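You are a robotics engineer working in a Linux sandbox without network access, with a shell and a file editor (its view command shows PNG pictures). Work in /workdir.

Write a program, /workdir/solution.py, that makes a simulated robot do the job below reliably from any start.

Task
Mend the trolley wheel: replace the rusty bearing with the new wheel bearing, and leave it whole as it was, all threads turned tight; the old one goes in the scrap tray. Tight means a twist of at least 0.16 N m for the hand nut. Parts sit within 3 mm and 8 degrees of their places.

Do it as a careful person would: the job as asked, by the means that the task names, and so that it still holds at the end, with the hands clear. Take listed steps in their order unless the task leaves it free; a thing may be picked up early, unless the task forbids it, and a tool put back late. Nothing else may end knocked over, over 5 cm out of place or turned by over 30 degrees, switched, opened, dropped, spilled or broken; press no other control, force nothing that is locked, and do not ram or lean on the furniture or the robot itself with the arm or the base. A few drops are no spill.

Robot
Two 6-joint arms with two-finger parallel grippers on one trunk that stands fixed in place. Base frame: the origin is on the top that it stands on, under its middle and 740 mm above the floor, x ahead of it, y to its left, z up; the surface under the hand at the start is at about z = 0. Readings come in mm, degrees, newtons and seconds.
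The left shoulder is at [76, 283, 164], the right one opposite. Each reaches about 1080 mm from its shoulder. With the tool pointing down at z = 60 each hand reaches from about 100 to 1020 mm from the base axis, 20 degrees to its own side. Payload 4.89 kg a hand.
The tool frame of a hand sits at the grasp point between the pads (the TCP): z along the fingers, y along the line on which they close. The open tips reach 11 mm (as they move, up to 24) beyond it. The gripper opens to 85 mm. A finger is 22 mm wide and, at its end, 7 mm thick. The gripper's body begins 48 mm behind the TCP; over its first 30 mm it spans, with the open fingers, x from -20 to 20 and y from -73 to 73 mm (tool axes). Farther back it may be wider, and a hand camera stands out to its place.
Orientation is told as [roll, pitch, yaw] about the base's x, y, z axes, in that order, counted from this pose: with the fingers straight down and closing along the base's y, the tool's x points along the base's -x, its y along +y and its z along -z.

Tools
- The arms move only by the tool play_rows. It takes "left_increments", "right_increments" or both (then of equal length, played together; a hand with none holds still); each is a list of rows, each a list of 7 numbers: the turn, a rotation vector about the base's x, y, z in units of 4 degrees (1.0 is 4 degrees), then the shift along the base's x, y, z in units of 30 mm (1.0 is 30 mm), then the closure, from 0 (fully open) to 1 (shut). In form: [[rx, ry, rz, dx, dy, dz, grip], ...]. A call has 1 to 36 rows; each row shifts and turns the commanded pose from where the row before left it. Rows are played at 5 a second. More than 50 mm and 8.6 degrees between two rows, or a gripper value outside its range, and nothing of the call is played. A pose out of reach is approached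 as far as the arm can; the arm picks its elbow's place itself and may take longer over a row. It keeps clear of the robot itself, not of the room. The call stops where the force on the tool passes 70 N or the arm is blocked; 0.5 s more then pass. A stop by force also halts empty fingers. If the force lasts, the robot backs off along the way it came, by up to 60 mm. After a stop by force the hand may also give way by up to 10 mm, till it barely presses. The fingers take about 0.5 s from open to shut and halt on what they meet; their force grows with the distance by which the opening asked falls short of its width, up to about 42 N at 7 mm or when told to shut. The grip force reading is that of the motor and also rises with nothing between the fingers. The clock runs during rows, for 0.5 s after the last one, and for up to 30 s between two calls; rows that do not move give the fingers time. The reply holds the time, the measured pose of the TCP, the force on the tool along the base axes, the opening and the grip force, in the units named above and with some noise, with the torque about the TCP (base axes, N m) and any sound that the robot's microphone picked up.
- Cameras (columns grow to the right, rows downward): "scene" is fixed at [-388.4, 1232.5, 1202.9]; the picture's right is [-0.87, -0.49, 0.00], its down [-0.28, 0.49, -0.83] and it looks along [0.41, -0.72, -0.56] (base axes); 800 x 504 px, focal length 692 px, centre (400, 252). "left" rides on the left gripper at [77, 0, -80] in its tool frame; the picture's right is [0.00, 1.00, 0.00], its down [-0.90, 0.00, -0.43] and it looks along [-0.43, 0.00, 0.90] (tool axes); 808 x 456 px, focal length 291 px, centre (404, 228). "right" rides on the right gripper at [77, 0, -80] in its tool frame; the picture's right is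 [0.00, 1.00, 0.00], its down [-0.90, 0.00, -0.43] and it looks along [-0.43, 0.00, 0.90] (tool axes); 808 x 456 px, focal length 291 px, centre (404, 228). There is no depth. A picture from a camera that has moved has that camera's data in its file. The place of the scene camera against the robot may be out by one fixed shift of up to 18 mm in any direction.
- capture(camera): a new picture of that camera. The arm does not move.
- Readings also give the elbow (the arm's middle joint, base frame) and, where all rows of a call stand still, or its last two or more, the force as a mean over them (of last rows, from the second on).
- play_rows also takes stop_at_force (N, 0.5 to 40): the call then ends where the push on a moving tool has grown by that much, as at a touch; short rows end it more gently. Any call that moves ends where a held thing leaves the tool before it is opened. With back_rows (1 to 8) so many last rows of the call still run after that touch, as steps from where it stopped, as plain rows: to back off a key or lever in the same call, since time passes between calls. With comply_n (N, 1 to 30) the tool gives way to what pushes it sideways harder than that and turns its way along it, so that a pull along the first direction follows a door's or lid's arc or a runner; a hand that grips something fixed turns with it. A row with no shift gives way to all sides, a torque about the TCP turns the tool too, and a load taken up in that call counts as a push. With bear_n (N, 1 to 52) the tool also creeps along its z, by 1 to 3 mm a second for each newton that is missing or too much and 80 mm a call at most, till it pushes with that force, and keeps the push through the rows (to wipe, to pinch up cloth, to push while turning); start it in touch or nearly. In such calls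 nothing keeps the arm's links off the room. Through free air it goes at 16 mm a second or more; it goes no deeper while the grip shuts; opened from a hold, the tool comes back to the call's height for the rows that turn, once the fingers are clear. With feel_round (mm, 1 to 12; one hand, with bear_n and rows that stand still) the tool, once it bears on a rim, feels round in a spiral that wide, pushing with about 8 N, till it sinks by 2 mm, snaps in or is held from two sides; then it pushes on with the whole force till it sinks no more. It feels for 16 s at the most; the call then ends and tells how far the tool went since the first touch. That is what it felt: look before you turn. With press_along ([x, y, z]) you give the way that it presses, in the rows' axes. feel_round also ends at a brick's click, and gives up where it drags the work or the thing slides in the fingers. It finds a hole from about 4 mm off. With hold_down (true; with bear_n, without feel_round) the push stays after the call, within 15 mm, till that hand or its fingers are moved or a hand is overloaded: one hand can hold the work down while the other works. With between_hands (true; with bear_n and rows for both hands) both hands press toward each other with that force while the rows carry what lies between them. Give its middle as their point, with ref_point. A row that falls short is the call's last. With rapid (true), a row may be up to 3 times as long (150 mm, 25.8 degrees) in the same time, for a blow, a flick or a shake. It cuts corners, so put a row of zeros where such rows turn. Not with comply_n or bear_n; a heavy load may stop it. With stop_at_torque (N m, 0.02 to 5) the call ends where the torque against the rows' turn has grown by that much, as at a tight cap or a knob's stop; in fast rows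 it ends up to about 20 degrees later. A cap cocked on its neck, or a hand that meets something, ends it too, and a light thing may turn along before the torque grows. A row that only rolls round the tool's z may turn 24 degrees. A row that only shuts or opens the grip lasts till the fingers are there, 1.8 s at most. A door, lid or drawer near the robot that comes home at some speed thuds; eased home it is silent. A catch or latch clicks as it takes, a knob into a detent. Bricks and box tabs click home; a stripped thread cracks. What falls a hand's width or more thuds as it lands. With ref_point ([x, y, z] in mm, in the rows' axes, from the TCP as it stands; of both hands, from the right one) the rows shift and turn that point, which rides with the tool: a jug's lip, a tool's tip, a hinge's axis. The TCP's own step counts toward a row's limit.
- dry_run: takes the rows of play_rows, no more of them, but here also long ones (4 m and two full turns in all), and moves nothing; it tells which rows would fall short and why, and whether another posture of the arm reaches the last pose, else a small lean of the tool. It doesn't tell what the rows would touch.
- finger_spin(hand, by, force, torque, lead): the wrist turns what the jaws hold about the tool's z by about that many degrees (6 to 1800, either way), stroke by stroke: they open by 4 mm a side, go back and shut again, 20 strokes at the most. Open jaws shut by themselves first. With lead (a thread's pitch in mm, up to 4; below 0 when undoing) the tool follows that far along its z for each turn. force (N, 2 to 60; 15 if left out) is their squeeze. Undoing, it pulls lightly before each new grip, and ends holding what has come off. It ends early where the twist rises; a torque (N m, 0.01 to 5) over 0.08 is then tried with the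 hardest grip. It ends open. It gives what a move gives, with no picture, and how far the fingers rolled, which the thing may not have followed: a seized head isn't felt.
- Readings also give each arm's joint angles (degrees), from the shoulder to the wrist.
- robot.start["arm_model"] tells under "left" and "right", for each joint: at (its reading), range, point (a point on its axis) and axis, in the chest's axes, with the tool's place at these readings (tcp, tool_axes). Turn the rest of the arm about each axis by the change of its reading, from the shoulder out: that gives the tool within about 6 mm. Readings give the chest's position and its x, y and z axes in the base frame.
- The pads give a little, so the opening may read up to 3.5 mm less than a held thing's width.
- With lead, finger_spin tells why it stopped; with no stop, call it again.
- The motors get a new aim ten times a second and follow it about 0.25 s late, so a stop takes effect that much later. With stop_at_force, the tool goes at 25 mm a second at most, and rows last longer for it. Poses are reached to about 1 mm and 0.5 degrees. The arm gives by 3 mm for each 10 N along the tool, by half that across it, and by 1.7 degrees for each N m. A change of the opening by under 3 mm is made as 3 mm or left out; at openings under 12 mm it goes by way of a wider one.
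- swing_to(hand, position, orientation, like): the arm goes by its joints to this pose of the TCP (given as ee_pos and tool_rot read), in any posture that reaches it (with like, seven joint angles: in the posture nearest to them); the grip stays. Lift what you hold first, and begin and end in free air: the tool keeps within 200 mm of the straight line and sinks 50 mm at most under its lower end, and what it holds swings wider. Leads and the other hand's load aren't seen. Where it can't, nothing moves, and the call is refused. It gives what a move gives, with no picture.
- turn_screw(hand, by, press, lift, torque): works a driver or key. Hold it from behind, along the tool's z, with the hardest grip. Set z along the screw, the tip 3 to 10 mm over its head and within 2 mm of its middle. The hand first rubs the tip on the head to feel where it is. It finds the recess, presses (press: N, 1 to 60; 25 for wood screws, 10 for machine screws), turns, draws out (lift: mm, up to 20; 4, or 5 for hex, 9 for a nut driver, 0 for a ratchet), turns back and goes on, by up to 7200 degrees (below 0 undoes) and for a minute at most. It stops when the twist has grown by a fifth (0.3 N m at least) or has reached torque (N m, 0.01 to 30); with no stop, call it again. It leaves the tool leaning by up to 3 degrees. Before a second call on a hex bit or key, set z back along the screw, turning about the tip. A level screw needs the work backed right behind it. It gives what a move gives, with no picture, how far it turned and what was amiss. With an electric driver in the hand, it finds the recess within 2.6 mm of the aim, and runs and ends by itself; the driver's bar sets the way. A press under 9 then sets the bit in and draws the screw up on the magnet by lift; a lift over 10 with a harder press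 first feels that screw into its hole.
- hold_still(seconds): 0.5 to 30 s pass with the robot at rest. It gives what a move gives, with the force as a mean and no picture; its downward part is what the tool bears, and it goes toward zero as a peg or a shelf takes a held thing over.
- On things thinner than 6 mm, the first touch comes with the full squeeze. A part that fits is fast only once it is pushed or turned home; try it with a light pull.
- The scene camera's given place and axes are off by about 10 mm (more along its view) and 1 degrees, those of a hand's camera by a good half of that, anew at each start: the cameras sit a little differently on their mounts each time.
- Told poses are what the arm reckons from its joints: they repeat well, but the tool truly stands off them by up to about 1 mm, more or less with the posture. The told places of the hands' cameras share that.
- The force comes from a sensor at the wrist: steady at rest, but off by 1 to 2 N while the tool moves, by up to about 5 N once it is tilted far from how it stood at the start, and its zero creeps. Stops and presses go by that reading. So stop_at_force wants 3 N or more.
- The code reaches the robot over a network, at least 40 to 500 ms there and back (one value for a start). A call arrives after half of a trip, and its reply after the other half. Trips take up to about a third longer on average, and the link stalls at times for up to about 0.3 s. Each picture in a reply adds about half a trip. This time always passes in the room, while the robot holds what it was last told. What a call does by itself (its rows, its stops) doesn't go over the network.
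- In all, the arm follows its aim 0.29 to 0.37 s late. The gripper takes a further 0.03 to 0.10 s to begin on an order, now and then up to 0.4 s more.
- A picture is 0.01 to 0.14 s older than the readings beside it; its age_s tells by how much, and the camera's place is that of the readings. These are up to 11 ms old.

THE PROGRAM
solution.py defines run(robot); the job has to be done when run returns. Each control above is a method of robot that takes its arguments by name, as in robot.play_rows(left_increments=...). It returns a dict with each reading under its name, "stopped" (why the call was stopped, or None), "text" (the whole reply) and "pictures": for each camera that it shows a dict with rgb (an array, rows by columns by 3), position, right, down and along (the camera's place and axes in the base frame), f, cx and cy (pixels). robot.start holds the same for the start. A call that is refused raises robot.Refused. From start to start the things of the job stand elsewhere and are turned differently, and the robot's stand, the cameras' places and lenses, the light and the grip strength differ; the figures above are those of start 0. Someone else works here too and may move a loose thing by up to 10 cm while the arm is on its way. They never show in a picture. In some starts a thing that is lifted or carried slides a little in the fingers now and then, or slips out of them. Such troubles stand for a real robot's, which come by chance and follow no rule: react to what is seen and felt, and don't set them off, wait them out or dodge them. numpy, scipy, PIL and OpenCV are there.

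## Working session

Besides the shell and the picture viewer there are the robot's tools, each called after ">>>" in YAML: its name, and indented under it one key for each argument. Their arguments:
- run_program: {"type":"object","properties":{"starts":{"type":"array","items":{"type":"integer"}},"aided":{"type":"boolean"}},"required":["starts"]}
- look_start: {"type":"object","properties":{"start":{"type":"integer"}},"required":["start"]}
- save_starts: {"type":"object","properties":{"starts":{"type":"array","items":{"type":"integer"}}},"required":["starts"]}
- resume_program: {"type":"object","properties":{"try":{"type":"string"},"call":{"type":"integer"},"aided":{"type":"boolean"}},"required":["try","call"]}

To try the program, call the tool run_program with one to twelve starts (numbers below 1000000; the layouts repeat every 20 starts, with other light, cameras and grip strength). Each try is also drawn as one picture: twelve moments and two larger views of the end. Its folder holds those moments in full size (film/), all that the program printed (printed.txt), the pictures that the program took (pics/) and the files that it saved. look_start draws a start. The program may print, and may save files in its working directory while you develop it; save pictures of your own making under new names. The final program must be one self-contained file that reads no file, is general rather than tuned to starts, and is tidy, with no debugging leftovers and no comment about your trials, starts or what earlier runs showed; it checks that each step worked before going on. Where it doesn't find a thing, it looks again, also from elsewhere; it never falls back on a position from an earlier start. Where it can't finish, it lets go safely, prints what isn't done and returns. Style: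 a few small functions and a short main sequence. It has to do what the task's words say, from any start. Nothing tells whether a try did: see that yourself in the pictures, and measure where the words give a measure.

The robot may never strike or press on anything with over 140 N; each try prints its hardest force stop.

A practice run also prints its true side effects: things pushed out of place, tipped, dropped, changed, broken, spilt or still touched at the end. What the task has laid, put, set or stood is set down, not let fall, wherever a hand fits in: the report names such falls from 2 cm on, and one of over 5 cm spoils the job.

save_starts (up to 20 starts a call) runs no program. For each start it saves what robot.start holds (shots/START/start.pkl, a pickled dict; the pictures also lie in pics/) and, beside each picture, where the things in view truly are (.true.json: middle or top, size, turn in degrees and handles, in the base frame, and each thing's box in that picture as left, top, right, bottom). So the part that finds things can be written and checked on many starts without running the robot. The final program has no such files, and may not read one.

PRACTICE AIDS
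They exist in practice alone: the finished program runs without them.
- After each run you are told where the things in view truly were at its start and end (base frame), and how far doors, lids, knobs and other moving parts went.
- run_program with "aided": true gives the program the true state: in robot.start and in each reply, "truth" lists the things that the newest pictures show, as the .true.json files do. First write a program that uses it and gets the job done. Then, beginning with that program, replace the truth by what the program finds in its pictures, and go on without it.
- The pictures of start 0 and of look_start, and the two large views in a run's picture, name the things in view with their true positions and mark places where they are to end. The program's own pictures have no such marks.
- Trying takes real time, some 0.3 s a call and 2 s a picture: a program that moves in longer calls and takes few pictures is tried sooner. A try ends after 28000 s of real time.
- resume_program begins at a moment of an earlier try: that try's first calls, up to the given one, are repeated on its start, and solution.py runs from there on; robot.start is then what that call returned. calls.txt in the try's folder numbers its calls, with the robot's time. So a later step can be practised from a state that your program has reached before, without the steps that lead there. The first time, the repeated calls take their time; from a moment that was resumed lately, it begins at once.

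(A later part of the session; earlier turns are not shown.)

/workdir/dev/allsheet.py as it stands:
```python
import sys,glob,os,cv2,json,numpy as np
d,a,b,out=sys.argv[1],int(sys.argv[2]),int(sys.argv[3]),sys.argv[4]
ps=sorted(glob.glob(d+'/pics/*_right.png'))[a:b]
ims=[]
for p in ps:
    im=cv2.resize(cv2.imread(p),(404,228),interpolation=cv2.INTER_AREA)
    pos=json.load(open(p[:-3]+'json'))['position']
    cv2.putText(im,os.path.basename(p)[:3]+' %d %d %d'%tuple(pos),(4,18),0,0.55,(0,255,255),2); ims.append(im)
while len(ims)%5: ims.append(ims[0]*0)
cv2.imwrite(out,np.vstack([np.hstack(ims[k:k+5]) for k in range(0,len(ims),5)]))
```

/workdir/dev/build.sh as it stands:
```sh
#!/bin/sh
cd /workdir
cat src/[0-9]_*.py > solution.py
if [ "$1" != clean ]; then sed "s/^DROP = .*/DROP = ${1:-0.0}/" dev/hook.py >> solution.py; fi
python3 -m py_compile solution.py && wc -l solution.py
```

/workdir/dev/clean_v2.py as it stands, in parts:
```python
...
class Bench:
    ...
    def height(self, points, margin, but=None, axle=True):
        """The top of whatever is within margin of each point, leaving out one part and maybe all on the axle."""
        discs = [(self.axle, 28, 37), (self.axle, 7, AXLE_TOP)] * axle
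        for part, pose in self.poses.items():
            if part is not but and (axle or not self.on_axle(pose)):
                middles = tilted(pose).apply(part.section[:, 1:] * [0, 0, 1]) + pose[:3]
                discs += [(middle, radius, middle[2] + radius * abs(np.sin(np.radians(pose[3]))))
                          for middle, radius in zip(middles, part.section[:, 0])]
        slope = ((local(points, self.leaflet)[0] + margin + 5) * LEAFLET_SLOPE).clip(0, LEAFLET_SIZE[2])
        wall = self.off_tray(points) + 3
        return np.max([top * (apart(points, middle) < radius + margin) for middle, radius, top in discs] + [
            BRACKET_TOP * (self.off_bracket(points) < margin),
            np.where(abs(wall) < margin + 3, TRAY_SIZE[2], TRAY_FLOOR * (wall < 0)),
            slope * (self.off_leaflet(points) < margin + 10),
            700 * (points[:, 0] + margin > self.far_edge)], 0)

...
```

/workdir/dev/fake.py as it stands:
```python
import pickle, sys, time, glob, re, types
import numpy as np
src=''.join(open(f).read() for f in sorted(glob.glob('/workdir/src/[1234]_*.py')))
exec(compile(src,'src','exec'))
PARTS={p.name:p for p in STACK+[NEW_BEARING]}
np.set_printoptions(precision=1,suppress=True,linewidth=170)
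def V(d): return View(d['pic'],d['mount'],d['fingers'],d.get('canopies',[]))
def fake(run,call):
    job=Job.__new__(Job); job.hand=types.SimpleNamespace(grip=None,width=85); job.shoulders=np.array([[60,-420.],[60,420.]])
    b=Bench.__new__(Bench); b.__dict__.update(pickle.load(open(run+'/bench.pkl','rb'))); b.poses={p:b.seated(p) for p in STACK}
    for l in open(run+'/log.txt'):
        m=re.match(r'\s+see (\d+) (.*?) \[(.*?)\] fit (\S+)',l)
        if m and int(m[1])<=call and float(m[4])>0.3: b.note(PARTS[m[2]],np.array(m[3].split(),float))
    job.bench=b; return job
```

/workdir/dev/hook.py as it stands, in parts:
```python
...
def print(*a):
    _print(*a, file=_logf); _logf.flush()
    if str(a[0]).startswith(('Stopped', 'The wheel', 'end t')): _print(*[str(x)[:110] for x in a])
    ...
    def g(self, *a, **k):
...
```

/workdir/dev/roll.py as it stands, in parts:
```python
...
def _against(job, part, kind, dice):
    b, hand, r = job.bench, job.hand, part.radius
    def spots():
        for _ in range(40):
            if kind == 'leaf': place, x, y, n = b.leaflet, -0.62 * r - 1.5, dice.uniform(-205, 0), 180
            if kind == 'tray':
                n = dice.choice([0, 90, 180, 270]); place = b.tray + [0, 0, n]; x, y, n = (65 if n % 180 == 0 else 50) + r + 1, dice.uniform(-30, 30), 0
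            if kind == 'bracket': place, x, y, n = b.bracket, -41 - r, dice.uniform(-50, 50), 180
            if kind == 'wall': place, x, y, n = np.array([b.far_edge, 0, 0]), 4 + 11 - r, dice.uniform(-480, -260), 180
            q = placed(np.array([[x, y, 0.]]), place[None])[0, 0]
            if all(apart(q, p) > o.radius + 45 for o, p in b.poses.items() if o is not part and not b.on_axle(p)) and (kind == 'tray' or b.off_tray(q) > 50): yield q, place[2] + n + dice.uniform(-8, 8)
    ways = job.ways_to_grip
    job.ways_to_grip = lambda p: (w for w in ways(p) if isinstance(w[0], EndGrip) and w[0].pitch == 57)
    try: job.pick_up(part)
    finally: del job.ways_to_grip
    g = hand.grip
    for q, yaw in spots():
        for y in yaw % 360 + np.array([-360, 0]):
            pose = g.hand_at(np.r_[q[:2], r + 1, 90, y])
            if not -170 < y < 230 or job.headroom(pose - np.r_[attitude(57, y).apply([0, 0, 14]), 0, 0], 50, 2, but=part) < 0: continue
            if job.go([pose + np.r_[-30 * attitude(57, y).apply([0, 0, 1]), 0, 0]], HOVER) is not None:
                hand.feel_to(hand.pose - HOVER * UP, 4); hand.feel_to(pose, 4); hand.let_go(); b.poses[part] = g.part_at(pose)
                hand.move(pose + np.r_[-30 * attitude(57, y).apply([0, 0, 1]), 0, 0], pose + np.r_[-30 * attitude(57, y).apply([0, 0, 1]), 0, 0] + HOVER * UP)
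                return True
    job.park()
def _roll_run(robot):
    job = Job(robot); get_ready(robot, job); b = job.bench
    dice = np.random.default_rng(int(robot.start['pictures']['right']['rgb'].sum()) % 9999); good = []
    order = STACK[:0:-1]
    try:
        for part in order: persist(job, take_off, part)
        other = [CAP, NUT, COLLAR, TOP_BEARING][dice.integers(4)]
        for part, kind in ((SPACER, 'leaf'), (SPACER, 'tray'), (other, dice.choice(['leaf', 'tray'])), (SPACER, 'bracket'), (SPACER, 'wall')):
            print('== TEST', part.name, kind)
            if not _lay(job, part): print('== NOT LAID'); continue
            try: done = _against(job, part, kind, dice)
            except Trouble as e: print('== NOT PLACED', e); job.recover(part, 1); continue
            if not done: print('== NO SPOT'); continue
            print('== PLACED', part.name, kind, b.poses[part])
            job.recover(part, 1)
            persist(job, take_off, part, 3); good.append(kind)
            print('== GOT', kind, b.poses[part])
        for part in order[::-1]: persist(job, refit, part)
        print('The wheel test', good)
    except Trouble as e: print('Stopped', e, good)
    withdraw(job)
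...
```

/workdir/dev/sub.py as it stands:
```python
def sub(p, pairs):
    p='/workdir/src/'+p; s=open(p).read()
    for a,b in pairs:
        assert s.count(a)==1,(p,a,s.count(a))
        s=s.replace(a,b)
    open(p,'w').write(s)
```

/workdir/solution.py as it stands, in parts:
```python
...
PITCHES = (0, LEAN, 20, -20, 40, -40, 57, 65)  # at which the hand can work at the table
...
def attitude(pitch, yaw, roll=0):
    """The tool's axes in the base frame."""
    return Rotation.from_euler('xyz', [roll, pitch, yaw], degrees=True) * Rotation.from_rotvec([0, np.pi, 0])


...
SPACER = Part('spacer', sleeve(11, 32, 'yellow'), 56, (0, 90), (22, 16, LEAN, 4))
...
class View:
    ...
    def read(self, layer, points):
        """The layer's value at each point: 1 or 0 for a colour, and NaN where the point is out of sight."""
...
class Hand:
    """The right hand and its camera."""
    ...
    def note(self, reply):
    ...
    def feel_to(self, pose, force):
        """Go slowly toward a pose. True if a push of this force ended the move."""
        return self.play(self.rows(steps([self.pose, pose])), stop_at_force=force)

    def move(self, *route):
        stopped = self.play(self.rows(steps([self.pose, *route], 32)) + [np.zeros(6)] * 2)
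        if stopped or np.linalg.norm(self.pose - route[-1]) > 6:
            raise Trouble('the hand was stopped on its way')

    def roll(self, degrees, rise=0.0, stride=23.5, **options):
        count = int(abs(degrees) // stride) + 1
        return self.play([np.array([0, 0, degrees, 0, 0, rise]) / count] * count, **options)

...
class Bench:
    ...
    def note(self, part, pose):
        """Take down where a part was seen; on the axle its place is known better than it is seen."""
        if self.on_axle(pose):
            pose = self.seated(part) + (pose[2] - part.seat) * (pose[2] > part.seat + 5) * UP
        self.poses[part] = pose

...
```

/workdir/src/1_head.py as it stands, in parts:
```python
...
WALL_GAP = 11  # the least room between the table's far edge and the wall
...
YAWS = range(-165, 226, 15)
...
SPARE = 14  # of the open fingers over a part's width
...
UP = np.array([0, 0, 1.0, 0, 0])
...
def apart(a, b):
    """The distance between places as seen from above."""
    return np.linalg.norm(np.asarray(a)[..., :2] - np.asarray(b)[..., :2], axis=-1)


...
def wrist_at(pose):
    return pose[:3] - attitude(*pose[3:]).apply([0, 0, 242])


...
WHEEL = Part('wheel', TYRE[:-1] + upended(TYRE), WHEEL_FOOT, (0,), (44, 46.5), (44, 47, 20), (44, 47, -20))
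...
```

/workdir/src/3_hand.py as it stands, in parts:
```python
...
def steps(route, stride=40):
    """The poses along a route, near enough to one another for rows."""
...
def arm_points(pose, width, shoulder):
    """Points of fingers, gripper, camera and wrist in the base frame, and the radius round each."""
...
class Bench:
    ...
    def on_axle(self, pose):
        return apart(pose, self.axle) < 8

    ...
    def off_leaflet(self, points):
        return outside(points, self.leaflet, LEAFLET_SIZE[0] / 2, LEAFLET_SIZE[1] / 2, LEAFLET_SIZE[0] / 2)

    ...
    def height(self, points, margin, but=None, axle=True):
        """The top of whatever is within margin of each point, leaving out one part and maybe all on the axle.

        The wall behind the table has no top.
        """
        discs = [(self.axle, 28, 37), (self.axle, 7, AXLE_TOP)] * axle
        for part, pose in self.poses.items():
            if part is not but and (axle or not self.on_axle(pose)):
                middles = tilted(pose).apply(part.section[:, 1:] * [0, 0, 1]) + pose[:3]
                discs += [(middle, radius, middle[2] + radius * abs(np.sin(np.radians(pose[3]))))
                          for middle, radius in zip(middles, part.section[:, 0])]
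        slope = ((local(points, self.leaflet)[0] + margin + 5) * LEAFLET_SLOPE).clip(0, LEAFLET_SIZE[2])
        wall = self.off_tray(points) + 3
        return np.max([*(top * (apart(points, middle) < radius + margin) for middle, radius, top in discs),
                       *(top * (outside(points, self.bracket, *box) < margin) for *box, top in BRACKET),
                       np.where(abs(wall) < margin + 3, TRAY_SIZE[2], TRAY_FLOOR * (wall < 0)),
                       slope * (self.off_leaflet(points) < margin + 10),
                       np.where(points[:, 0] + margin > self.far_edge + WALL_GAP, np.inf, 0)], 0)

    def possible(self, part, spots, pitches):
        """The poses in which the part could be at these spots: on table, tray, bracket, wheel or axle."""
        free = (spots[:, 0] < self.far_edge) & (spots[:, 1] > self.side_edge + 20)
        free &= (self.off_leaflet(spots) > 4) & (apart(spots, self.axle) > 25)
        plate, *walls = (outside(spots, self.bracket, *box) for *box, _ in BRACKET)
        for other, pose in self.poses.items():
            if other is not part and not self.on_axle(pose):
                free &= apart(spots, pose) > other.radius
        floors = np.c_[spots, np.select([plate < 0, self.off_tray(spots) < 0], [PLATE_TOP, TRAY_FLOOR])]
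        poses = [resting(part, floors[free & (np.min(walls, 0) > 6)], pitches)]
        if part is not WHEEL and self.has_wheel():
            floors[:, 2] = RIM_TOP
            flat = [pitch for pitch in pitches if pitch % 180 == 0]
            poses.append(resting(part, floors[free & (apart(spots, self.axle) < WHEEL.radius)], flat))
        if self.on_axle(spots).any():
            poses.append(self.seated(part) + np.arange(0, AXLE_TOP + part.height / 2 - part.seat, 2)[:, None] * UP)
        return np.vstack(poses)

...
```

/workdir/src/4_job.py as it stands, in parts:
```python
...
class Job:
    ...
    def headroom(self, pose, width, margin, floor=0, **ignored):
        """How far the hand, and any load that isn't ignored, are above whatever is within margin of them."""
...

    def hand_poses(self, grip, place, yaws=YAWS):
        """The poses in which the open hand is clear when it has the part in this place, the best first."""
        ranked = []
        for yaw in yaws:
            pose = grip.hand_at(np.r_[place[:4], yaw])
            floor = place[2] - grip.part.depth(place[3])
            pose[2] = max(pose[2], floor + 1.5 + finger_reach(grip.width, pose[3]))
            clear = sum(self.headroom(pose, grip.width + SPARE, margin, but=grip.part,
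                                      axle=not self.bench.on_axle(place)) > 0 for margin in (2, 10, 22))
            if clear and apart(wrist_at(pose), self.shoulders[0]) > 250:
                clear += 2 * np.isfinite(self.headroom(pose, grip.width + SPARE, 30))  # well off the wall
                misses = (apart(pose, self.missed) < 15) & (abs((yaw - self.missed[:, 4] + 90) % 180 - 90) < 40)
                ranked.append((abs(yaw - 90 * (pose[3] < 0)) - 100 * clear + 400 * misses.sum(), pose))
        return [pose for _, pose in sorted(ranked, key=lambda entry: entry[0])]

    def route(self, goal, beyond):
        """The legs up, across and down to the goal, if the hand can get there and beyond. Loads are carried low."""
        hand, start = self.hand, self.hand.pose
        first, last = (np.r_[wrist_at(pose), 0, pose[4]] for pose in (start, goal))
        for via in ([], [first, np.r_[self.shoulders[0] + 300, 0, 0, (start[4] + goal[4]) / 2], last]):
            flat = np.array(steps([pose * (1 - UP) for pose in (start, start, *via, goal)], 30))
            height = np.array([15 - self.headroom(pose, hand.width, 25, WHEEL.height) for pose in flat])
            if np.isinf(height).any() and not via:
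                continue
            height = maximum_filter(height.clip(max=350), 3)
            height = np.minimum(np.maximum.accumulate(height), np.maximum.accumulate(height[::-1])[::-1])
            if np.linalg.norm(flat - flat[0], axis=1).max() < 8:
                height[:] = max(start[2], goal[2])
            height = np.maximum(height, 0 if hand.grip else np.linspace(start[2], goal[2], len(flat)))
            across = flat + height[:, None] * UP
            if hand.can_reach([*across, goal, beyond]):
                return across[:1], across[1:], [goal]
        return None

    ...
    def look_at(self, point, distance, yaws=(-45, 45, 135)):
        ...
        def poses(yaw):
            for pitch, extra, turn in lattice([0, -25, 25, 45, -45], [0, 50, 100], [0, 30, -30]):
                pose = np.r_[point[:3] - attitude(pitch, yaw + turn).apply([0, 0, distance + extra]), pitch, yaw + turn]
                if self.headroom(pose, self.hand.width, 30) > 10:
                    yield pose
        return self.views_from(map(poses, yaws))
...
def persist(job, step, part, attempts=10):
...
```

View /workdir/runs/050_start17/film.png

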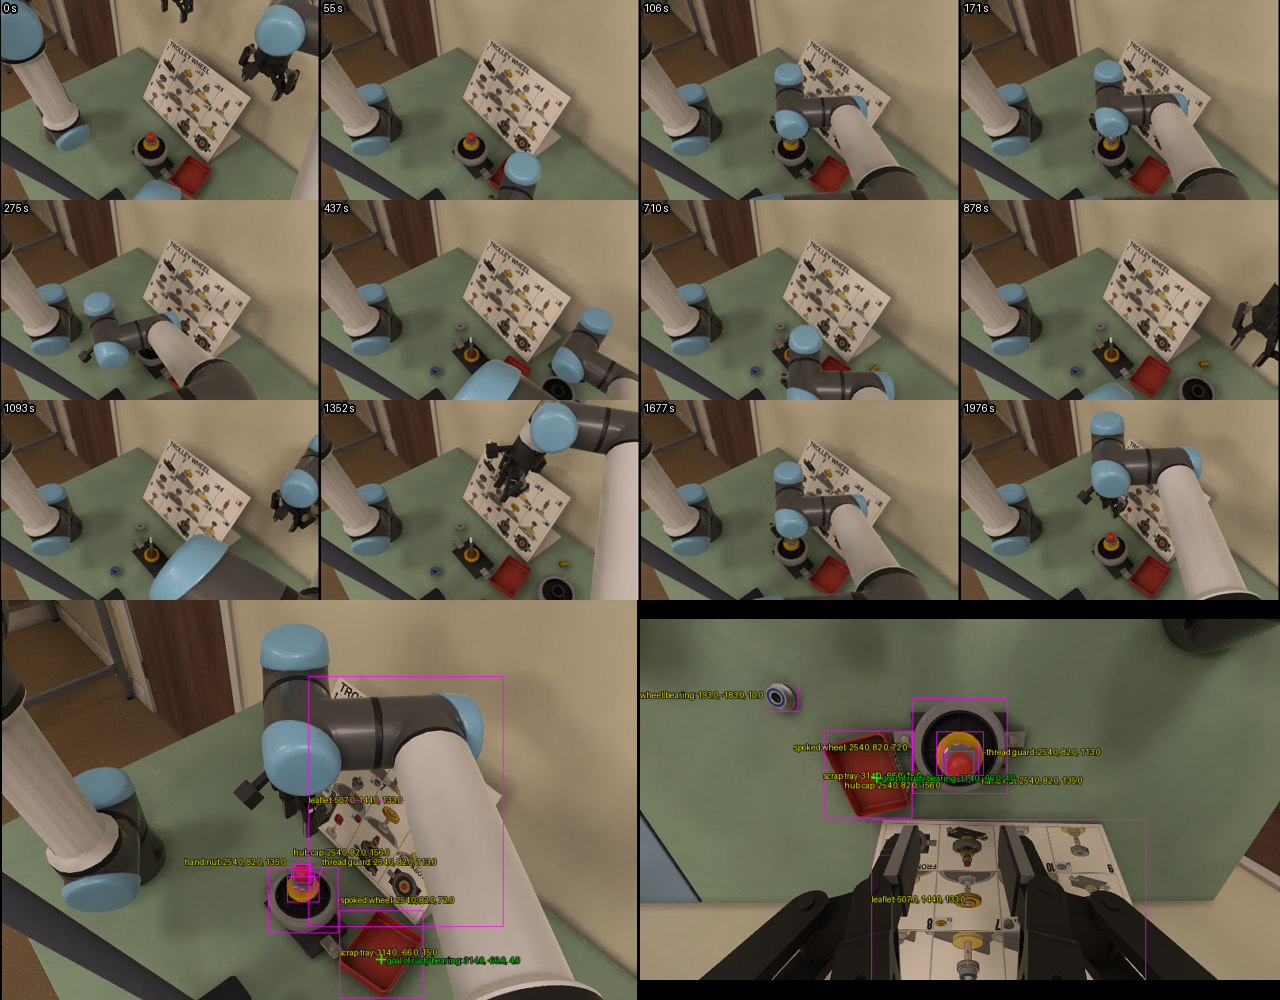

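```bash
cd /workdir && python3 - <<'E'
import sys; sys.path.insert(0,'dev')
from sub import sub
sub('3_hand.py',[('''        """The top of whatever is within margin of each point, leaving out one part and maybe all on the axle.

        The wall behind the table has no top.
        """
''','''        """The top of whatever is within margin of each point, leaving out one part and maybe all on the axle."""
'''),
("""                       slope * (self.off_leaflet(points) < margin + 10),
                       np.where(points[:, 0] + margin > self.far_edge + WALL_GAP, np.inf, 0)], 0)
""","""                       slope * (self.off_leaflet(points) < margin + 10)], 0)
"""),
("""        free = (spots[:, 0] < self.far_edge) & (spots[:, 1] > self.side_edge + 20)
        free &= (self.off_leaflet(spots) > 4) & (apart(spots, self.axle) > 25)
""","""        free = (spots[:, 0] < self.far_edge) & (spots[:, 1] > self.side_edge + 20) & (apart(spots, self.axle) > 25)
        free &= self.off_leaflet(spots) > (15 if part.colours[0] in ('grey', 'steel') else 4)  # its print is grey, too
""")])
sub('4_job.py',[("""    def hand_poses(self, grip, place, yaws=YAWS):
""","""    def off_wall(self, pose, width):
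        \"\"\"How far the hand is from the wall behind the table.\"\"\"
        points, radii = arm_points(pose, width, self.shoulders[0])
        return self.bench.far_edge + WALL_GAP - (points[:, 0] + radii).max() if self.bench else np.inf

    def hand_poses(self, grip, place, yaws=YAWS):
"""),
("""            clear = sum(self.headroom(pose, grip.width + SPARE, margin, but=grip.part,
                                      axle=not self.bench.on_axle(place)) > 0 for margin in (2, 10, 22))
            if clear and apart(wrist_at(pose), self.shoulders[0]) > 250:
                clear += 2 * np.isfinite(self.headroom(pose, grip.width + SPARE, 30))  # well off the wall
""","""            gap, aside = self.off_wall(pose, grip.width + SPARE), not self.bench.on_axle(place)
            clear = sum(gap > margin and self.headroom(pose, grip.width + SPARE, margin, but=grip.part, axle=aside) > 0
                        for margin in (2, 10, 22))
            if clear and apart(wrist_at(pose), self.shoulders[0]) > 250:
                clear += 2 * (gap > 30)
"""),
("""            flat = np.array(steps([pose * (1 - UP) for pose in (start, start, *via, goal)], 30))
            height = np.array([15 - self.headroom(pose, hand.width, 25, WHEEL.height) for pose in flat])
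            if np.isinf(height).any() and not via:
                continue
            height = maximum_filter(height.clip(max=350), 3)
""","""            flat = np.array(steps([start, start, *via, goal], 30))
            flat[:, 0] -= [max(25 - self.off_wall(pose, hand.width), 0) for pose in flat]
            flat = np.vstack([start, flat, goal]) * (1 - UP)
            height = maximum_filter([15 - self.headroom(pose, hand.width, 25, WHEEL.height) for pose in flat], 3)
"""),
("""                if self.headroom(pose, self.hand.width, 30) > 10:
""","""                if self.headroom(pose, self.hand.width, 30) > 10 and self.off_wall(pose, self.hand.width) > 30:
""")])
E
grep -n -A22 "def route" src/4_job.py; grep -n -A8 "^def steps" src/3_hand.py
```

```text
44:    def route(self, goal, beyond):
45-        """The legs up, across and down to the goal, if the hand can get there and beyond. Loads are carried low."""
46-        hand, start = self.hand, self.hand.pose
47-        first, last = (np.r_[wrist_at(pose), 0, pose[4]] for pose in (start, goal))
48-        for via in ([], [first, np.r_[self.shoulders[0] + 300, 0, 0, (start[4] + goal[4]) / 2], last]):
49-            flat = np.array(steps([start, start, *via, goal], 30))
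50-            flat[:, 0] -= [max(25 - self.off_wall(pose, hand.width), 0) for pose in flat]
51-            flat = np.vstack([start, flat, goal]) * (1 - UP)
52-            height = maximum_filter([15 - self.headroom(pose, hand.width, 25, WHEEL.height) for pose in flat], 3)
53-            height = np.minimum(np.maximum.accumulate(height), np.maximum.accumulate(height[::-1])[::-1])
54-            if np.linalg.norm(flat - flat[0], axis=1).max() < 8:
55-                height[:] = max(start[2], goal[2])
56-            height = np.maximum(height, 0 if hand.grip else np.linspace(start[2], goal[2], len(flat)))
57-            across = flat + height[:, None] * UP
58-            if hand.can_reach([*across, goal, beyond]):
59-                return across[:1], across[1:], [goal]
60-        return None
61-
62-    def go(self, goals, above=0):
63-        """Bring the hand so far above the first of the goals that it can reach. Gives that goal, or None."""
64-        for goal in goals:
65-            route = self.route(goal + above * UP, goal)
66-            if route:
5:def steps(route, stride=40):
6-    """The poses along a route, near enough to one another for rows."""
7-    poses = []
8-    for start, end in zip(route, route[1:]):
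9-        count = max(np.linalg.norm((end - start)[:3]) / stride, np.linalg.norm((end - start)[3:]) / 7.5, 1)
10-        poses.extend(np.linspace(start, end, int(np.ceil(count)) + 1)[1:])
11-    return poses
12-
13-
```

```bash
cd /workdir && python3 - <<'E'
import sys; sys.path.insert(0,'dev')
from sub import sub
sub('4_job.py',[("""            flat = np.array(steps([start, start, *via, goal], 30))
            flat[:, 0] -= [max(25 - self.off_wall(pose, hand.width), 0) for pose in flat]
            flat = np.vstack([start, flat, goal]) * (1 - UP)
""","""            ends = np.array([start, start, *via, goal]) * (1 - UP)
            flat = np.array(steps(ends, 30))
            flat[:, 0] -= [max(25 - self.off_wall(pose, hand.width), 0) for pose in flat]
            flat = np.vstack([ends[0], flat, ends[-1]])
""")])
E
cat > dev/troute.py <<'E'
exec(open('/workdir/dev/fake.py').read())
job=fake('runs/050_start17',519); job.missed=np.empty((0,5)); b=job.bench; dice=np.random.default_rng(0)
h=job.hand; h.width=46
def rnd():
    while True:
        p=np.r_[dice.uniform(380,640),dice.uniform(-480,-100),dice.uniform(90,200),dice.choice(PITCHES),dice.uniform(-165,225)]
        if job.off_wall(p,46)>2 and job.headroom(p,46,10)>0: return p
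worst=[];low=[];zs=[]
for k in range(150):
    h.pose,g=rnd(),rnd()
    for skip in (0,1):
        c=[skip]
        def can(r): c[0]-=1; return c[0]<0
        h.can_reach=can
        legs=job.route(g,g); P=steps([h.pose,*np.vstack(legs)],8)
        worst.append(min(job.off_wall(p,46) for p in P)-min(job.off_wall(h.pose,46),job.off_wall(g,46),25))
        low.append(min(job.headroom(p,46,5) for p in P)); zs.append(max(p[2] for p in P))
print('nearer to the wall than allowed by',np.sort(worst)[:5],'least headroom',np.sort(low)[:5],'top',np.percentile(zs,[50,90,100]))
E
python3 dev/troute.py; sed -n 1,200p dev/roll.py > /dev/null
python3 - <<'E'
s=open('/workdir/dev/roll.py').read()
s=s.replace("""    job.ways_to_grip = lambda p: (w for w in ways(p) if isinstance(w[0], EndGrip) and w[0].pitch == 57)""","""    job.ways_to_grip = lambda p: (w for w in ways(p) if isinstance(w[0], EndGrip) and w[0].pitch in (57, 40, -40, -33))""")
s=s.replace("for y in yaw % 360 + np.array([-360, 0]):","for y in (yaw + 180 * (g.pitch < 0)) % 360 + np.array([-360, 0]):").replace("attitude(57, y)","attitude(g.pitch, y)")
s=s.replace("if not -170 < y < 230 or job.headroom","if not -170 < y < 230 or job.off_wall(pose, 50) < -7 or job.headroom")
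s=s.replace("""((SPACER, 'leaf'), (SPACER, 'tray'), (other, dice.choice(['leaf', 'tray'])), (SPACER, 'bracket'), (SPACER, 'wall'))""","""((SPACER, 'leaf'), (SPACER, 'bracket'), (SPACER, 'wall'))""")
s=s.replace("for part in order[::-1]: persist(job, refit, part)","persist(job, refit, SPACER)")
s=s.replace("4 + 11 - r,","14 - r,")
open('/workdir/dev/roll.py','w').write(s)
E
dev/build.sh && cat dev/roll.py >> solution.py
```

```text
nearer to the wall than allowed by [-0.4 -0.4 -0.4 -0.4 -0.4] least headroom [15. 15. 15. 15. 15.] top [171.1 229.6 301.8]
1204 solution.py
```

>>> run_program:
  starts: [17,18,1,5]
  aided: true

```text
start 17: the program ran to its end; ended at 973 s after 563 calls; force stops 0; side effects: none; picture: runs/051_start17/film.png
truly, at the start (base frame, mm): thread guard middle [254.0, 82.0, 113.0], turned -90.0 degrees; spoked wheel middle [254.0, 82.0, 72.0], turned -90.0 degrees; hand nut middle [254.0, 82.0, 135.0], turned -90.0 degrees; hub cap middle [254.0, 82.0, 156.0], turned -90.0 degrees; scrap tray top [314.0, -66.0, 4.0], turned -166.0 degrees; leaflet middle [507.0, 144.0, 133.0], turned -92.0 degrees; scrap tray middle [314.0, -66.0, 15.0], turned -166.0 degrees
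truly, at the end (base frame, mm): 
Stopped something is in the way of the fingers at the spacer ['leaf']
end t 972.8 calls 563 test drops 0 cpu 56

start 18: the program ran to its end; ended at 809 s after 437 calls; force stops 0; side effects: none; picture: runs/051_start18/film.png
truly, at the start (base frame, mm): wheel bearing middle [299.0, -266.0, 10.0], turned -143.0 degrees; wheel bearing middle [354.0, -18.0, 98.0], turned -90.0 degrees; thread guard middle [354.0, -18.0, 32.0], turned -90.0 degrees; thread guard middle [354.0, -18.0, 113.0], turned -90.0 degrees; spoked wheel middle [354.0, -18.0, 72.0], turned -90.0 degrees; axle collar middle [354.0, -18.0, 123.0], turned -90.0 degrees; hand nut middle [354.0, -18.0, 135.0], turned -90.0 degrees; hub cap middle [354.0, -18.0, 156.0], turned -90.0 degrees; rusty bearing middle [354.0, -18.0, 47.0], turned -90.0 degrees; scrap tray top [414.0, -298.0, 4.0], turned -115.0 degrees; leaflet middle [582.0, 61.0, 133.0], turned -80.0 degrees; scrap tray middle [414.0, -298.0, 15.0], turned -115.0 degrees
truly, at the end (base frame, mm): 
Stopped something is in the way of the fingers at the spacer ['leaf']
end t 808.5 calls 437 test drops 0 cpu 45

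start 1: the program ran to its end; ended at 746 s after 433 calls; force stops 0; side effects: none; picture: runs/051_start1/film.png
truly, at the start (base frame, mm): wheel bearing middle [391.0, -49.0, 10.0], turned 136.0 degrees; wheel bearing middle [354.0, 82.0, 98.0], turned -90.0 degrees; thread guard middle [354.0, 82.0, 32.0], turned -90.0 degrees; thread guard middle [354.0, 82.0, 113.0], turned -90.0 degrees; spoked wheel middle [354.0, 82.0, 72.0], turned -90.0 degrees; axle collar middle [354.0, 82.0, 123.0], turned -90.0 degrees; hand nut middle [354.0, 82.0, 135.0], turned -90.0 degrees; hub cap middle [354.0, 82.0, 156.0], turned -90.0 degrees; scrap tray top [260.0, -102.0, 4.0], turned 37.0 degrees; leaflet middle [567.0, 0.0, 133.0], turned -83.0 degrees; light switch rocker middle [736.0, 600.0, 453.0], turned to 7.0 degrees (shut -7.0, open 7.0); scrap tray middle [260.0, -102.0, 15.0], turned 37.0 degrees
truly, at the end (base frame, mm): 
truly, parts that move: light switch rocker turns from -7 (shut) to 7 (open) degrees: 7 at the start, 7 to 7 on the way, 7 at the end
Stopped something is in the way of the fingers at the spacer ['leaf']
end t 745.9 calls 433 test drops 0 cpu 43

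start 5: the program ran to its end; ended at 729 s after 437 calls; force stops 0; side effects: none; picture: runs/051_start5/film.png
truly, at the start (base frame, mm): wheel bearing middle [186.0, -180.0, 10.0], turned 53.0 degrees; thread guard middle [304.0, 82.0, 113.0], turned -90.0 degrees; spoked wheel middle [304.0, 82.0, 72.0], turned -90.0 degrees; axle collar middle [304.0, 82.0, 123.0], turned -90.0 degrees; hand nut middle [304.0, 82.0, 135.0], turned -90.0 degrees; hub cap middle [304.0, 82.0, 156.0], turned -90.0 degrees; scrap tray top [456.0, -131.0, 4.0], turned -3.0 degrees; leaflet middle [552.0, 147.0, 133.0], turned -90.0 degrees; scrap tray middle [456.0, -131.0, 15.0], turned -3.0 degrees
truly, at the end (base frame, mm): wheel bearing middle [186.0, -180.0, 10.0], turned 53.0 degrees; wheel bearing middle [180.0, -21.0, 10.0], turned -90.0 degrees; thread guard middle [304.0, 82.0, 32.0], turned -90.0 degrees; thread guard middle [140.0, 112.0, 6.0], turned -90.0 degrees; spacer tube middle [252.0, 108.0, 11.0], turned 173.0 degrees; spoked wheel middle [423.0, -292.0, 27.0], turned -90.0 degrees; axle collar middle [352.0, 236.0, 5.0], turned -90.0 degrees; hand nut middle [315.0, -124.0, 8.0], turned -143.0 degrees; hub cap middle [255.0, -64.0, 10.0], turned -75.0 degrees; rusty bearing middle [304.0, 82.0, 47.0], turned -90.0 degrees; scrap tray top [456.0, -131.0, 4.0], turned -3.0 degrees; leaflet middle [553.0, 148.0, 133.0], turned -90.0 degrees; scrap tray middle [456.0, -131.0, 15.0], turned -3.0 degrees
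Stopped something is in the way of the fingers at the spacer ['leaf']
end t 729.1 calls 437 test drops 0 cpu 42
```

```bash
cd /workdir && cp dev/clean_v5.py solution.py; for s in 17 18 1 5; do echo "#### $s"; grep map_bench runs/051_start$s/log.txt | cut -c1-260; sed -n '/TEST spacer bracket/,$p' runs/051_start$s/log.txt | grep -E "PLACED|approach|feel_to.*,4\)|!!|see.*v[13] .*tube" | cut -c1-170 | head -26; done; python3 dev/allsheet.py runs/051_start5 -15 1000 data/ev/x.png
```

```text
#### 17
   map_bench(0) -> (array([253.6,  81.3]), 'mount', array([-0.6,  3. ,  2.6, -0.3,  0.2,  0. ]), 'bracket', array([253.6,  81.3,   0. ]), 'tray', array([312.7, -64.7,  13.3]), 'leaf', array([411.1, 151.3,  -2. ]), 'edge', np.float64(632.0))
   approach(spacer) -> ('grip-33', False, array([344.3, 175.7,  94. , -32.7, -89.7]))
   feel_to([343.7 177.3  29.1 -33.  -89.5],4) -> False [342.7 176.9  28.8 -33.2 -89.5] w 46.4 F [-0.9, -0.3, -0.2]
   feel_to([173.1  72.2  55.5 -32.8   3.7],4) -> False [173.5  72.3  55.6 -32.8   3.7] w 31.5 F [-1.2, -1.0, -0.3]
   feel_to([189.9  73.4  30.1 -33.    3.9],4) -> False [190.   73.9  29.8 -33.4   3.6] w 31.5 F [-1.4, -1.1, -0.3]
== PLACED spacer bracket [201.6  74.2  12.   90.   93.9]
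   see 469 spacer [201.2  74.6  11.   90.  273.6] fit 0.67 v3 0.5s | spacer tube err [-0.8 -1.4  0. ] tilt 90
   approach(spacer) -> ('grip0', False, array([201.2,  73.4,  98.1,   0.1,   3.4]))
   see 474 spacer [201.4  74.8  11.   90.  273.5] fit 0.64 v1 0.2s | spacer tube err [-0.6 -1.2  0. ] tilt 90
   feel_to([201.4  74.8  32.5   0.    3.6],4) -> True [201.8  74.2  71.5  -0.1   3.5] w 46.4 F [0.0, 0.9, 0.6]
  !! pick_up(spacer) something is in the way of the fingers at the spacer [201.8  74.2  71.5  -0.1   3.5] 46.4 call 475
   see 511 spacer [201.6  74.8  11.   90.   93.6] fit 0.67 v3 0.5s | spacer tube err [-0.4 -1.2  0. ] tilt 90
   approach(spacer) -> ('grip0', False, array([201.6,  74.8,  98.1,  -0.1,   3.3]))
   see 516 spacer [201.5  74.7  11.   90.   92.9] fit 0.65 v1 0.1s | spacer tube err [-0.5 -1.3  0. ] tilt 90
   feel_to([201.5  74.7  32.5   0.    3.6],4) -> True [201.6  74.6  71.7   0.1   3.3] w 46.4 F [-0.2, 1.5, 1.3]
  !! pick_up(spacer) something is in the way of the fingers at the spacer [201.6  74.6  71.7   0.1   3.3] 46.4 call 517
   see 553 spacer [201.3  75.   11.   90.   93.2] fit 0.68 v3 0.5s | spacer tube err [-0.7 -1.   0. ] tilt 90
   approach(spacer) -> ('grip0', False, array([200.6,  75. ,  97.3,   0. ,   3.2]))
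   see 558 spacer [201.2  74.7  11.   90.  273.4] fit 0.65 v1 0.2s | spacer tube err [-0.8 -1.3  0. ] tilt 90
   feel_to([201.2  74.7  32.5   0.    3.2],4) -> True [201.2  75.4  71.9   0.2   2.6] w 46.4 F [-0.4, 0.3, 0.3]
  !! pick_up(spacer) something is in the way of the fingers at the spacer [201.2  75.4  71.9   0.2   2.6] 46.4 call 559
#### 18
   map_bench(0) -> (array([353.7, -17.9]), 'mount', array([-3.3, -5.7, -8.8, -0.2, -0.2, -0.4]), 'bracket', array([353.7, -17.9,   0. ]), 'tray', array([ 413.4, -293.8,   65.6]), 'leaf', array([488.7,  52.1,  10. ]), 'edge', np.float64(732.0))
   approach(spacer) -> ('grip-33', False, array([ 547.4, -254.7,   94.2,  -33.2,  -60.9]))
   feel_to([ 546.3 -254.4   29.1  -33.   -61.1],4) -> False [ 546.1 -254.3   29.   -33.2  -60.9] w 46.5 F [1.6, 0.0, 0.3]
   feel_to([274.1 -27.4  55.6 -33.1  -5.5],4) -> False [274.  -27.7  56.2 -33.1  -5. ] w 31.5 F [1.5, -0.1, 1.7]
   feel_to([290.  -29.3  30.1 -33.   -5.3],4) -> False [288.9 -29.   29.5 -33.   -5.5] w 31.5 F [2.5, 0.2, 2.3]
== PLACED spacer bracket [301.7 -30.4  12.   90.   84.7]
   approach(spacer) -> ('grip0', False, array([302. , -30. ,  97.4,   0. ,  -5.6]))
   feel_to([302.1 -30.5  32.5   0.   -5.4],4) -> True [302.6 -30.2  71.8  -0.1  -5.6] w 46.5 F [-0.2, -0.4, 0.3]
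  !! pick_up(spacer) something is in the way of the fingers at the spacer [302.6 -30.2  71.8  -0.1  -5.6] 46.5 call 348
   approach(spacer) -> ('grip0', False, array([302.6, -30.2,  97.7,   0. ,  -5.5]))
   feel_to([302.  -30.   32.5   0.   -5.5],4) -> True [303.  -29.5  71.7  -0.1  -5.5] w 46.5 F [-0.4, 0.1, 1.5]
  !! pick_up(spacer) something is in the way of the fingers at the spacer [303.  -29.5  71.7  -0.1  -5.5] 46.5 call 391
   approach(spacer) -> ('grip0', False, array([302.4, -30. ,  97.8,  -0.2,  -4.5]))
   feel_to([301.6 -29.8  32.5   0.   -4.6],4) -> True [303.  -29.7  71.7  -0.3  -4.5] w 46.5 F [1.4, 0.8, 1.7]
  !! pick_up(spacer) something is in the way of the fingers at the spacer [303.  -29.7  71.7  -0.3  -4.5] 46.5 call 433
#### 1
   map_bench(0) -> (array([353.6,  81.4]), 'mount', array([ 6.1,  3.5, -7.7, -0.8, -0.5,  0.2]), 'bracket', array([353.6,  81.4,  -1.5]), 'tray', array([ 261. , -100.8,   36.4]), 'leaf', array([471.1,  -8.6,   6. ]), 'edge', np.float64(732.0))
   approach(spacer) -> ('grip-33', False, array([ 549. , -331.5,   94.2,  -32.6,   90.3]))
   feel_to([ 548.2 -331.    29.1  -33.    90.2],4) -> False [ 547.7 -331.1   29.4  -33.1   90.4] w 46.1 F [2.5, 0.4, 2.8]
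   feel_to([273.1  56.2  55.  -33.    3.7],4) -> False [273.3  56.2  55.  -33.1   3.7] w 31.7 F [-0.2, -1.0, -0.3]
   feel_to([289.2  57.3  30.1 -33.    4.2],4) -> False [288.8  57.2  29.9 -33.1   4.2] w 31.7 F [-0.1, -1.3, -0.7]
== PLACED spacer bracket [300.9  58.2  12.   90.   94.2]
   approach(spacer) -> ('grip0', False, array([301.3,  57.1,  97.6,  -0.4,   4. ]))
   feel_to([301.9  58.4  32.5   0.    3.9],4) -> True [301.7  58.1  71.3  -0.4   4. ] w 46.1 F [-0.6, 0.2, 0.6]
  !! pick_up(spacer) something is in the way of the fingers at the spacer [301.7  58.1  71.3  -0.4   4. ] 46.1 call 346
   approach(spacer) -> ('grip0', False, array([300.7,  58.7,  97.8,   0.1,   2.5]))
   feel_to([302.   58.1  32.5   0.    2.7],4) -> True [302.1  59.2  71.8   0.    2.5] w 46.1 F [-0.3, 0.8, 0.5]
  !! pick_up(spacer) something is in the way of the fingers at the spacer [302.1  59.2  71.8   0.    2.5] 46.1 call 388
   approach(spacer) -> ('grip0', False, array([301.4,  58.7,  97.6,   0.1,   6.3]))
   feel_to([301.6  58.5  32.5   0.    6.4],4) -> True [301.5  58.8  71.9  -0.1   6.3] w 46.4 F [-0.2, 0.2, 1.0]
  !! pick_up(spacer) something is in the way of the fingers at the spacer [301.5  58.8  71.9  -0.1   6.3] 46.4 call 429
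#### 5
   map_bench(0) -> (array([304.2,  82.5]), 'mount', array([-3.8, -6.4,  2. , -1.1, -0.1, -0.1]), 'bracket', array([304.2,  82.5,  -1.5]), 'tray', array([ 453.2, -129.2,    0. ]), 'leaf', array([456.7, 152.5,   0. ]), 'edge', np.float64(684.0))
   approach(spacer) -> ('grip-33', False, array([357.5, -54.2,  94.1, -32.8, 119.2]))
   see 298 spacer [352.4 -45.1  11.   90.   30. ] fit 0.65 v1 0.2s | spacer tube err [ 0.4 -0.1  0. ] tilt 90
   feel_to([358.1 -55.4  29.1 -33.  119.1],4) -> False [358.1 -55.2  29.2 -32.9 118.4] w 46.0 F [1.1, 1.4, -0.2]
   see 300 spacer [351.1 -47.   11.   90.   48.1] fit 0.56 v1 0.0s | spacer tube err [-0.9 -2.   0. ] tilt 90
   feel_to([225.2 112.7  54.8 -33.2  -9.1],4) -> False [225.  112.8  55.  -33.2  -9.1] w 31.6 F [0.0, 0.2, -0.4]
   feel_to([241.3 110.   30.1 -33.   -8.8],4) -> True [241.  110.   30.4 -32.8  -8.8] w 31.6 F [-1.3, 0.2, -0.4]
== PLACED spacer bracket [252.9 108.2  12.   90.   81.2]
   see 345 spacer [252.5 109.2  11.   90.  262. ] fit 0.67 v3 0.5s | spacer tube err [0.5 1.2 0. ] tilt 90
   approach(spacer) -> ('grip0', False, array([252.9, 109.7,  97.4,   0.1,  -8.1]))
   see 349 spacer [252.7 109.2  11.   90.   81.6] fit 0.69 v1 0.1s | spacer tube err [0.7 1.2 0. ] tilt 90
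   feel_to([252.7 109.2  32.5   0.   -8. ],4) -> True [252.3 109.2  72.7  -0.5  -8.1] w 46.0 F [0.3, 0.4, -0.3]
  !! pick_up(spacer) something is in the way of the fingers at the spacer [252.3 109.2  72.7  -0.5  -8.1] 46.0 call 350
   see 385 spacer [252.7 109.   11.   90.  263.2] fit 0.67 v3 0.4s | spacer tube err [0.7 1.  0. ] tilt 90
   approach(spacer) -> ('grip0', False, array([252.6, 108.8,  97.2,  -0.2,  -6.7]))
   see 390 spacer [252.2 109.2  11.   90.   82.7] fit 0.69 v1 0.1s | spacer tube err [0.2 1.2 0. ] tilt 90
   feel_to([252.2 109.2  32.5   0.   -6.8],4) -> True [252.9 108.8  72.9  -0.4  -6.7] w 46.0 F [-0.3, 0.3, -0.1]
  !! pick_up(spacer) something is in the way of the fingers at the spacer [252.9 108.8  72.9  -0.4  -6.7] 46.0 call 391
   see 427 spacer [252.5 108.9  11.   90.  263.3] fit 0.67 v3 0.4s | spacer tube err [0.5 0.9 0. ] tilt 90
   approach(spacer) -> ('grip0', False, array([252.2, 108.5,  96.8,   0.1,  -7. ]))
   see 432 spacer [252.3 108.9  11.   90.   82.6] fit 0.69 v1 0.1s | spacer tube err [0.3 0.9 0. ] tilt 90
   feel_to([252.3 108.9  32.5   0.   -6.7],4) -> True [251.9 108.7  72.9  -0.2  -7. ] w 46.0 F [-0.2, 0.3, 0.4]
  !! pick_up(spacer) something is in the way of the fingers at the spacer [251.9 108.7  72.9  -0.2  -7. ] 46.0 call 433
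```

View /workdir/data/ev/x.png

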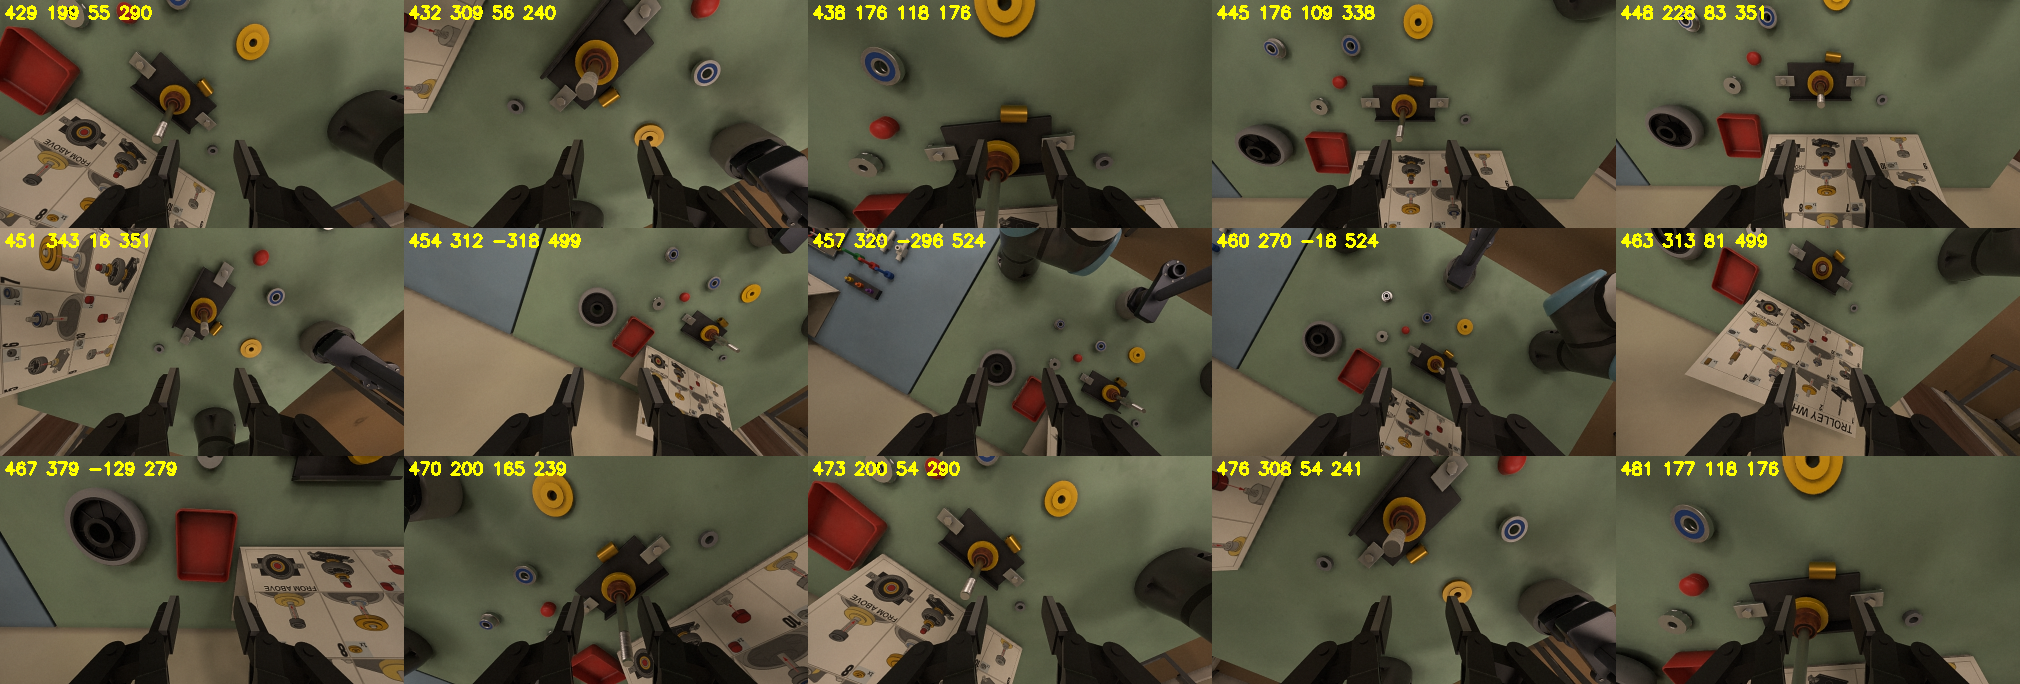

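```bash
cd /workdir && cat > dev/body.py <<'E'

def run(robot):
    hand = Hand.__new__(Hand); hand.robot = robot; hand.opening = 20; hand.grip = None; hand.told = ''
    hand.note(robot.hold_still(seconds=0.5))
    A = np.array([304.2, 82.5])
    hand.move(np.r_[hand.pose[:2], 300, hand.pose[3:]])
    for yaw, offs in ((0, [(30, 0), (40, 0), (48, 0), (54, 0), (60, 0), (66, 0), (72, 0), (80, 0), (52, -35), (52, -50), (40, -55), (62, -30)]), (90, [(50, 0), (60, 0), (70, 0), (80, 0)])):
        for d, e in offs:
            top = np.r_[A - [d, -e], 150, 0, yaw]
            hand.move(np.r_[hand.pose[:2], 200, 0, hand.pose[4]], top + 50 * UP, top)
            hit = hand.feel_to(top - (95 if d > 45 else 70) * UP, 4)
            print('yaw', yaw, 'off', d, e, hit, 'z_tool %.1f' % (hand.pose[2] - 157))
    hand.move(np.r_[hand.pose[:2], 300, 0, hand.pose[4]])
E
cat src/[0-9]_*.py dev/body.py > solution.py
```

```text
(no output)
```

>>> resume_program:
  try: "runs/051_start5"
  call: 225
  aided: true

```text
start 5: the program ran to its end; ended at 520 s after 35 calls; force stops 0; side effects: none; picture: runs/052_start5/film.png
truly, at the start (base frame, mm): wheel bearing middle [186.0, -180.0, 10.0], turned 53.0 degrees; thread guard middle [304.0, 82.0, 113.0], turned -90.0 degrees; spoked wheel middle [304.0, 82.0, 72.0], turned -90.0 degrees; axle collar middle [304.0, 82.0, 123.0], turned -90.0 degrees; hand nut middle [304.0, 82.0, 135.0], turned -90.0 degrees; hub cap middle [304.0, 82.0, 156.0], turned -90.0 degrees; scrap tray top [456.0, -131.0, 4.0], turned -3.0 degrees; leaflet middle [552.0, 147.0, 133.0], turned -90.0 degrees; scrap tray middle [456.0, -131.0, 15.0], turned -3.0 degrees
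truly, at the end (base frame, mm): wheel bearing middle [186.0, -180.0, 10.0], turned 53.0 degrees; wheel bearing middle [180.0, -21.0, 10.0], turned -90.0 degrees; thread guard middle [304.0, 82.0, 32.0], turned -90.0 degrees; thread guard middle [140.0, 112.0, 6.0], turned -90.0 degrees; spacer tube middle [368.0, -36.0, 11.0], turned -180.0 degrees; spoked wheel middle [423.0, -292.0, 27.0], turned -90.0 degrees; axle collar middle [352.0, 236.0, 5.0], turned -90.0 degrees; hand nut middle [315.0, -124.0, 8.0], turned -143.0 degrees; hub cap middle [255.0, -64.0, 10.0], turned -75.0 degrees; rusty bearing middle [304.0, 82.0, 47.0], turned -90.0 degrees; scrap tray top [456.0, -131.0, 4.0], turned -3.0 degrees; leaflet middle [552.0, 147.0, 133.0], turned -90.0 degrees; scrap tray middle [456.0, -131.0, 15.0], turned -3.0 degrees
yaw 0 off 30 0 False z_tool -76.5
yaw 0 off 40 0 False z_tool -77.3
yaw 0 off 48 0 True z_tool -84.0
yaw 0 off 54 0 True z_tool -83.9
yaw 0 off 60 0 False z_tool -102.1
yaw 0 off 66 0 False z_tool -101.6
yaw 0 off 72 0 False z_tool -102.0
yaw 0 off 80 0 False z_tool -101.9
yaw 0 off 52 -35 False z_tool -102.4
yaw 0 off 52 -50 False z_tool -102.9
yaw 0 off 40 -55 False z_tool -77.4
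yaw 0 off 62 -30 False z_tool -102.8
yaw 90 off 50 0 True z_tool -37.7
yaw 90 off 60 0 True z_tool -52.9
yaw 90 off 70 0 True z_tool -68.0
yaw 90 off 80 0 False z_tool -102.3
```

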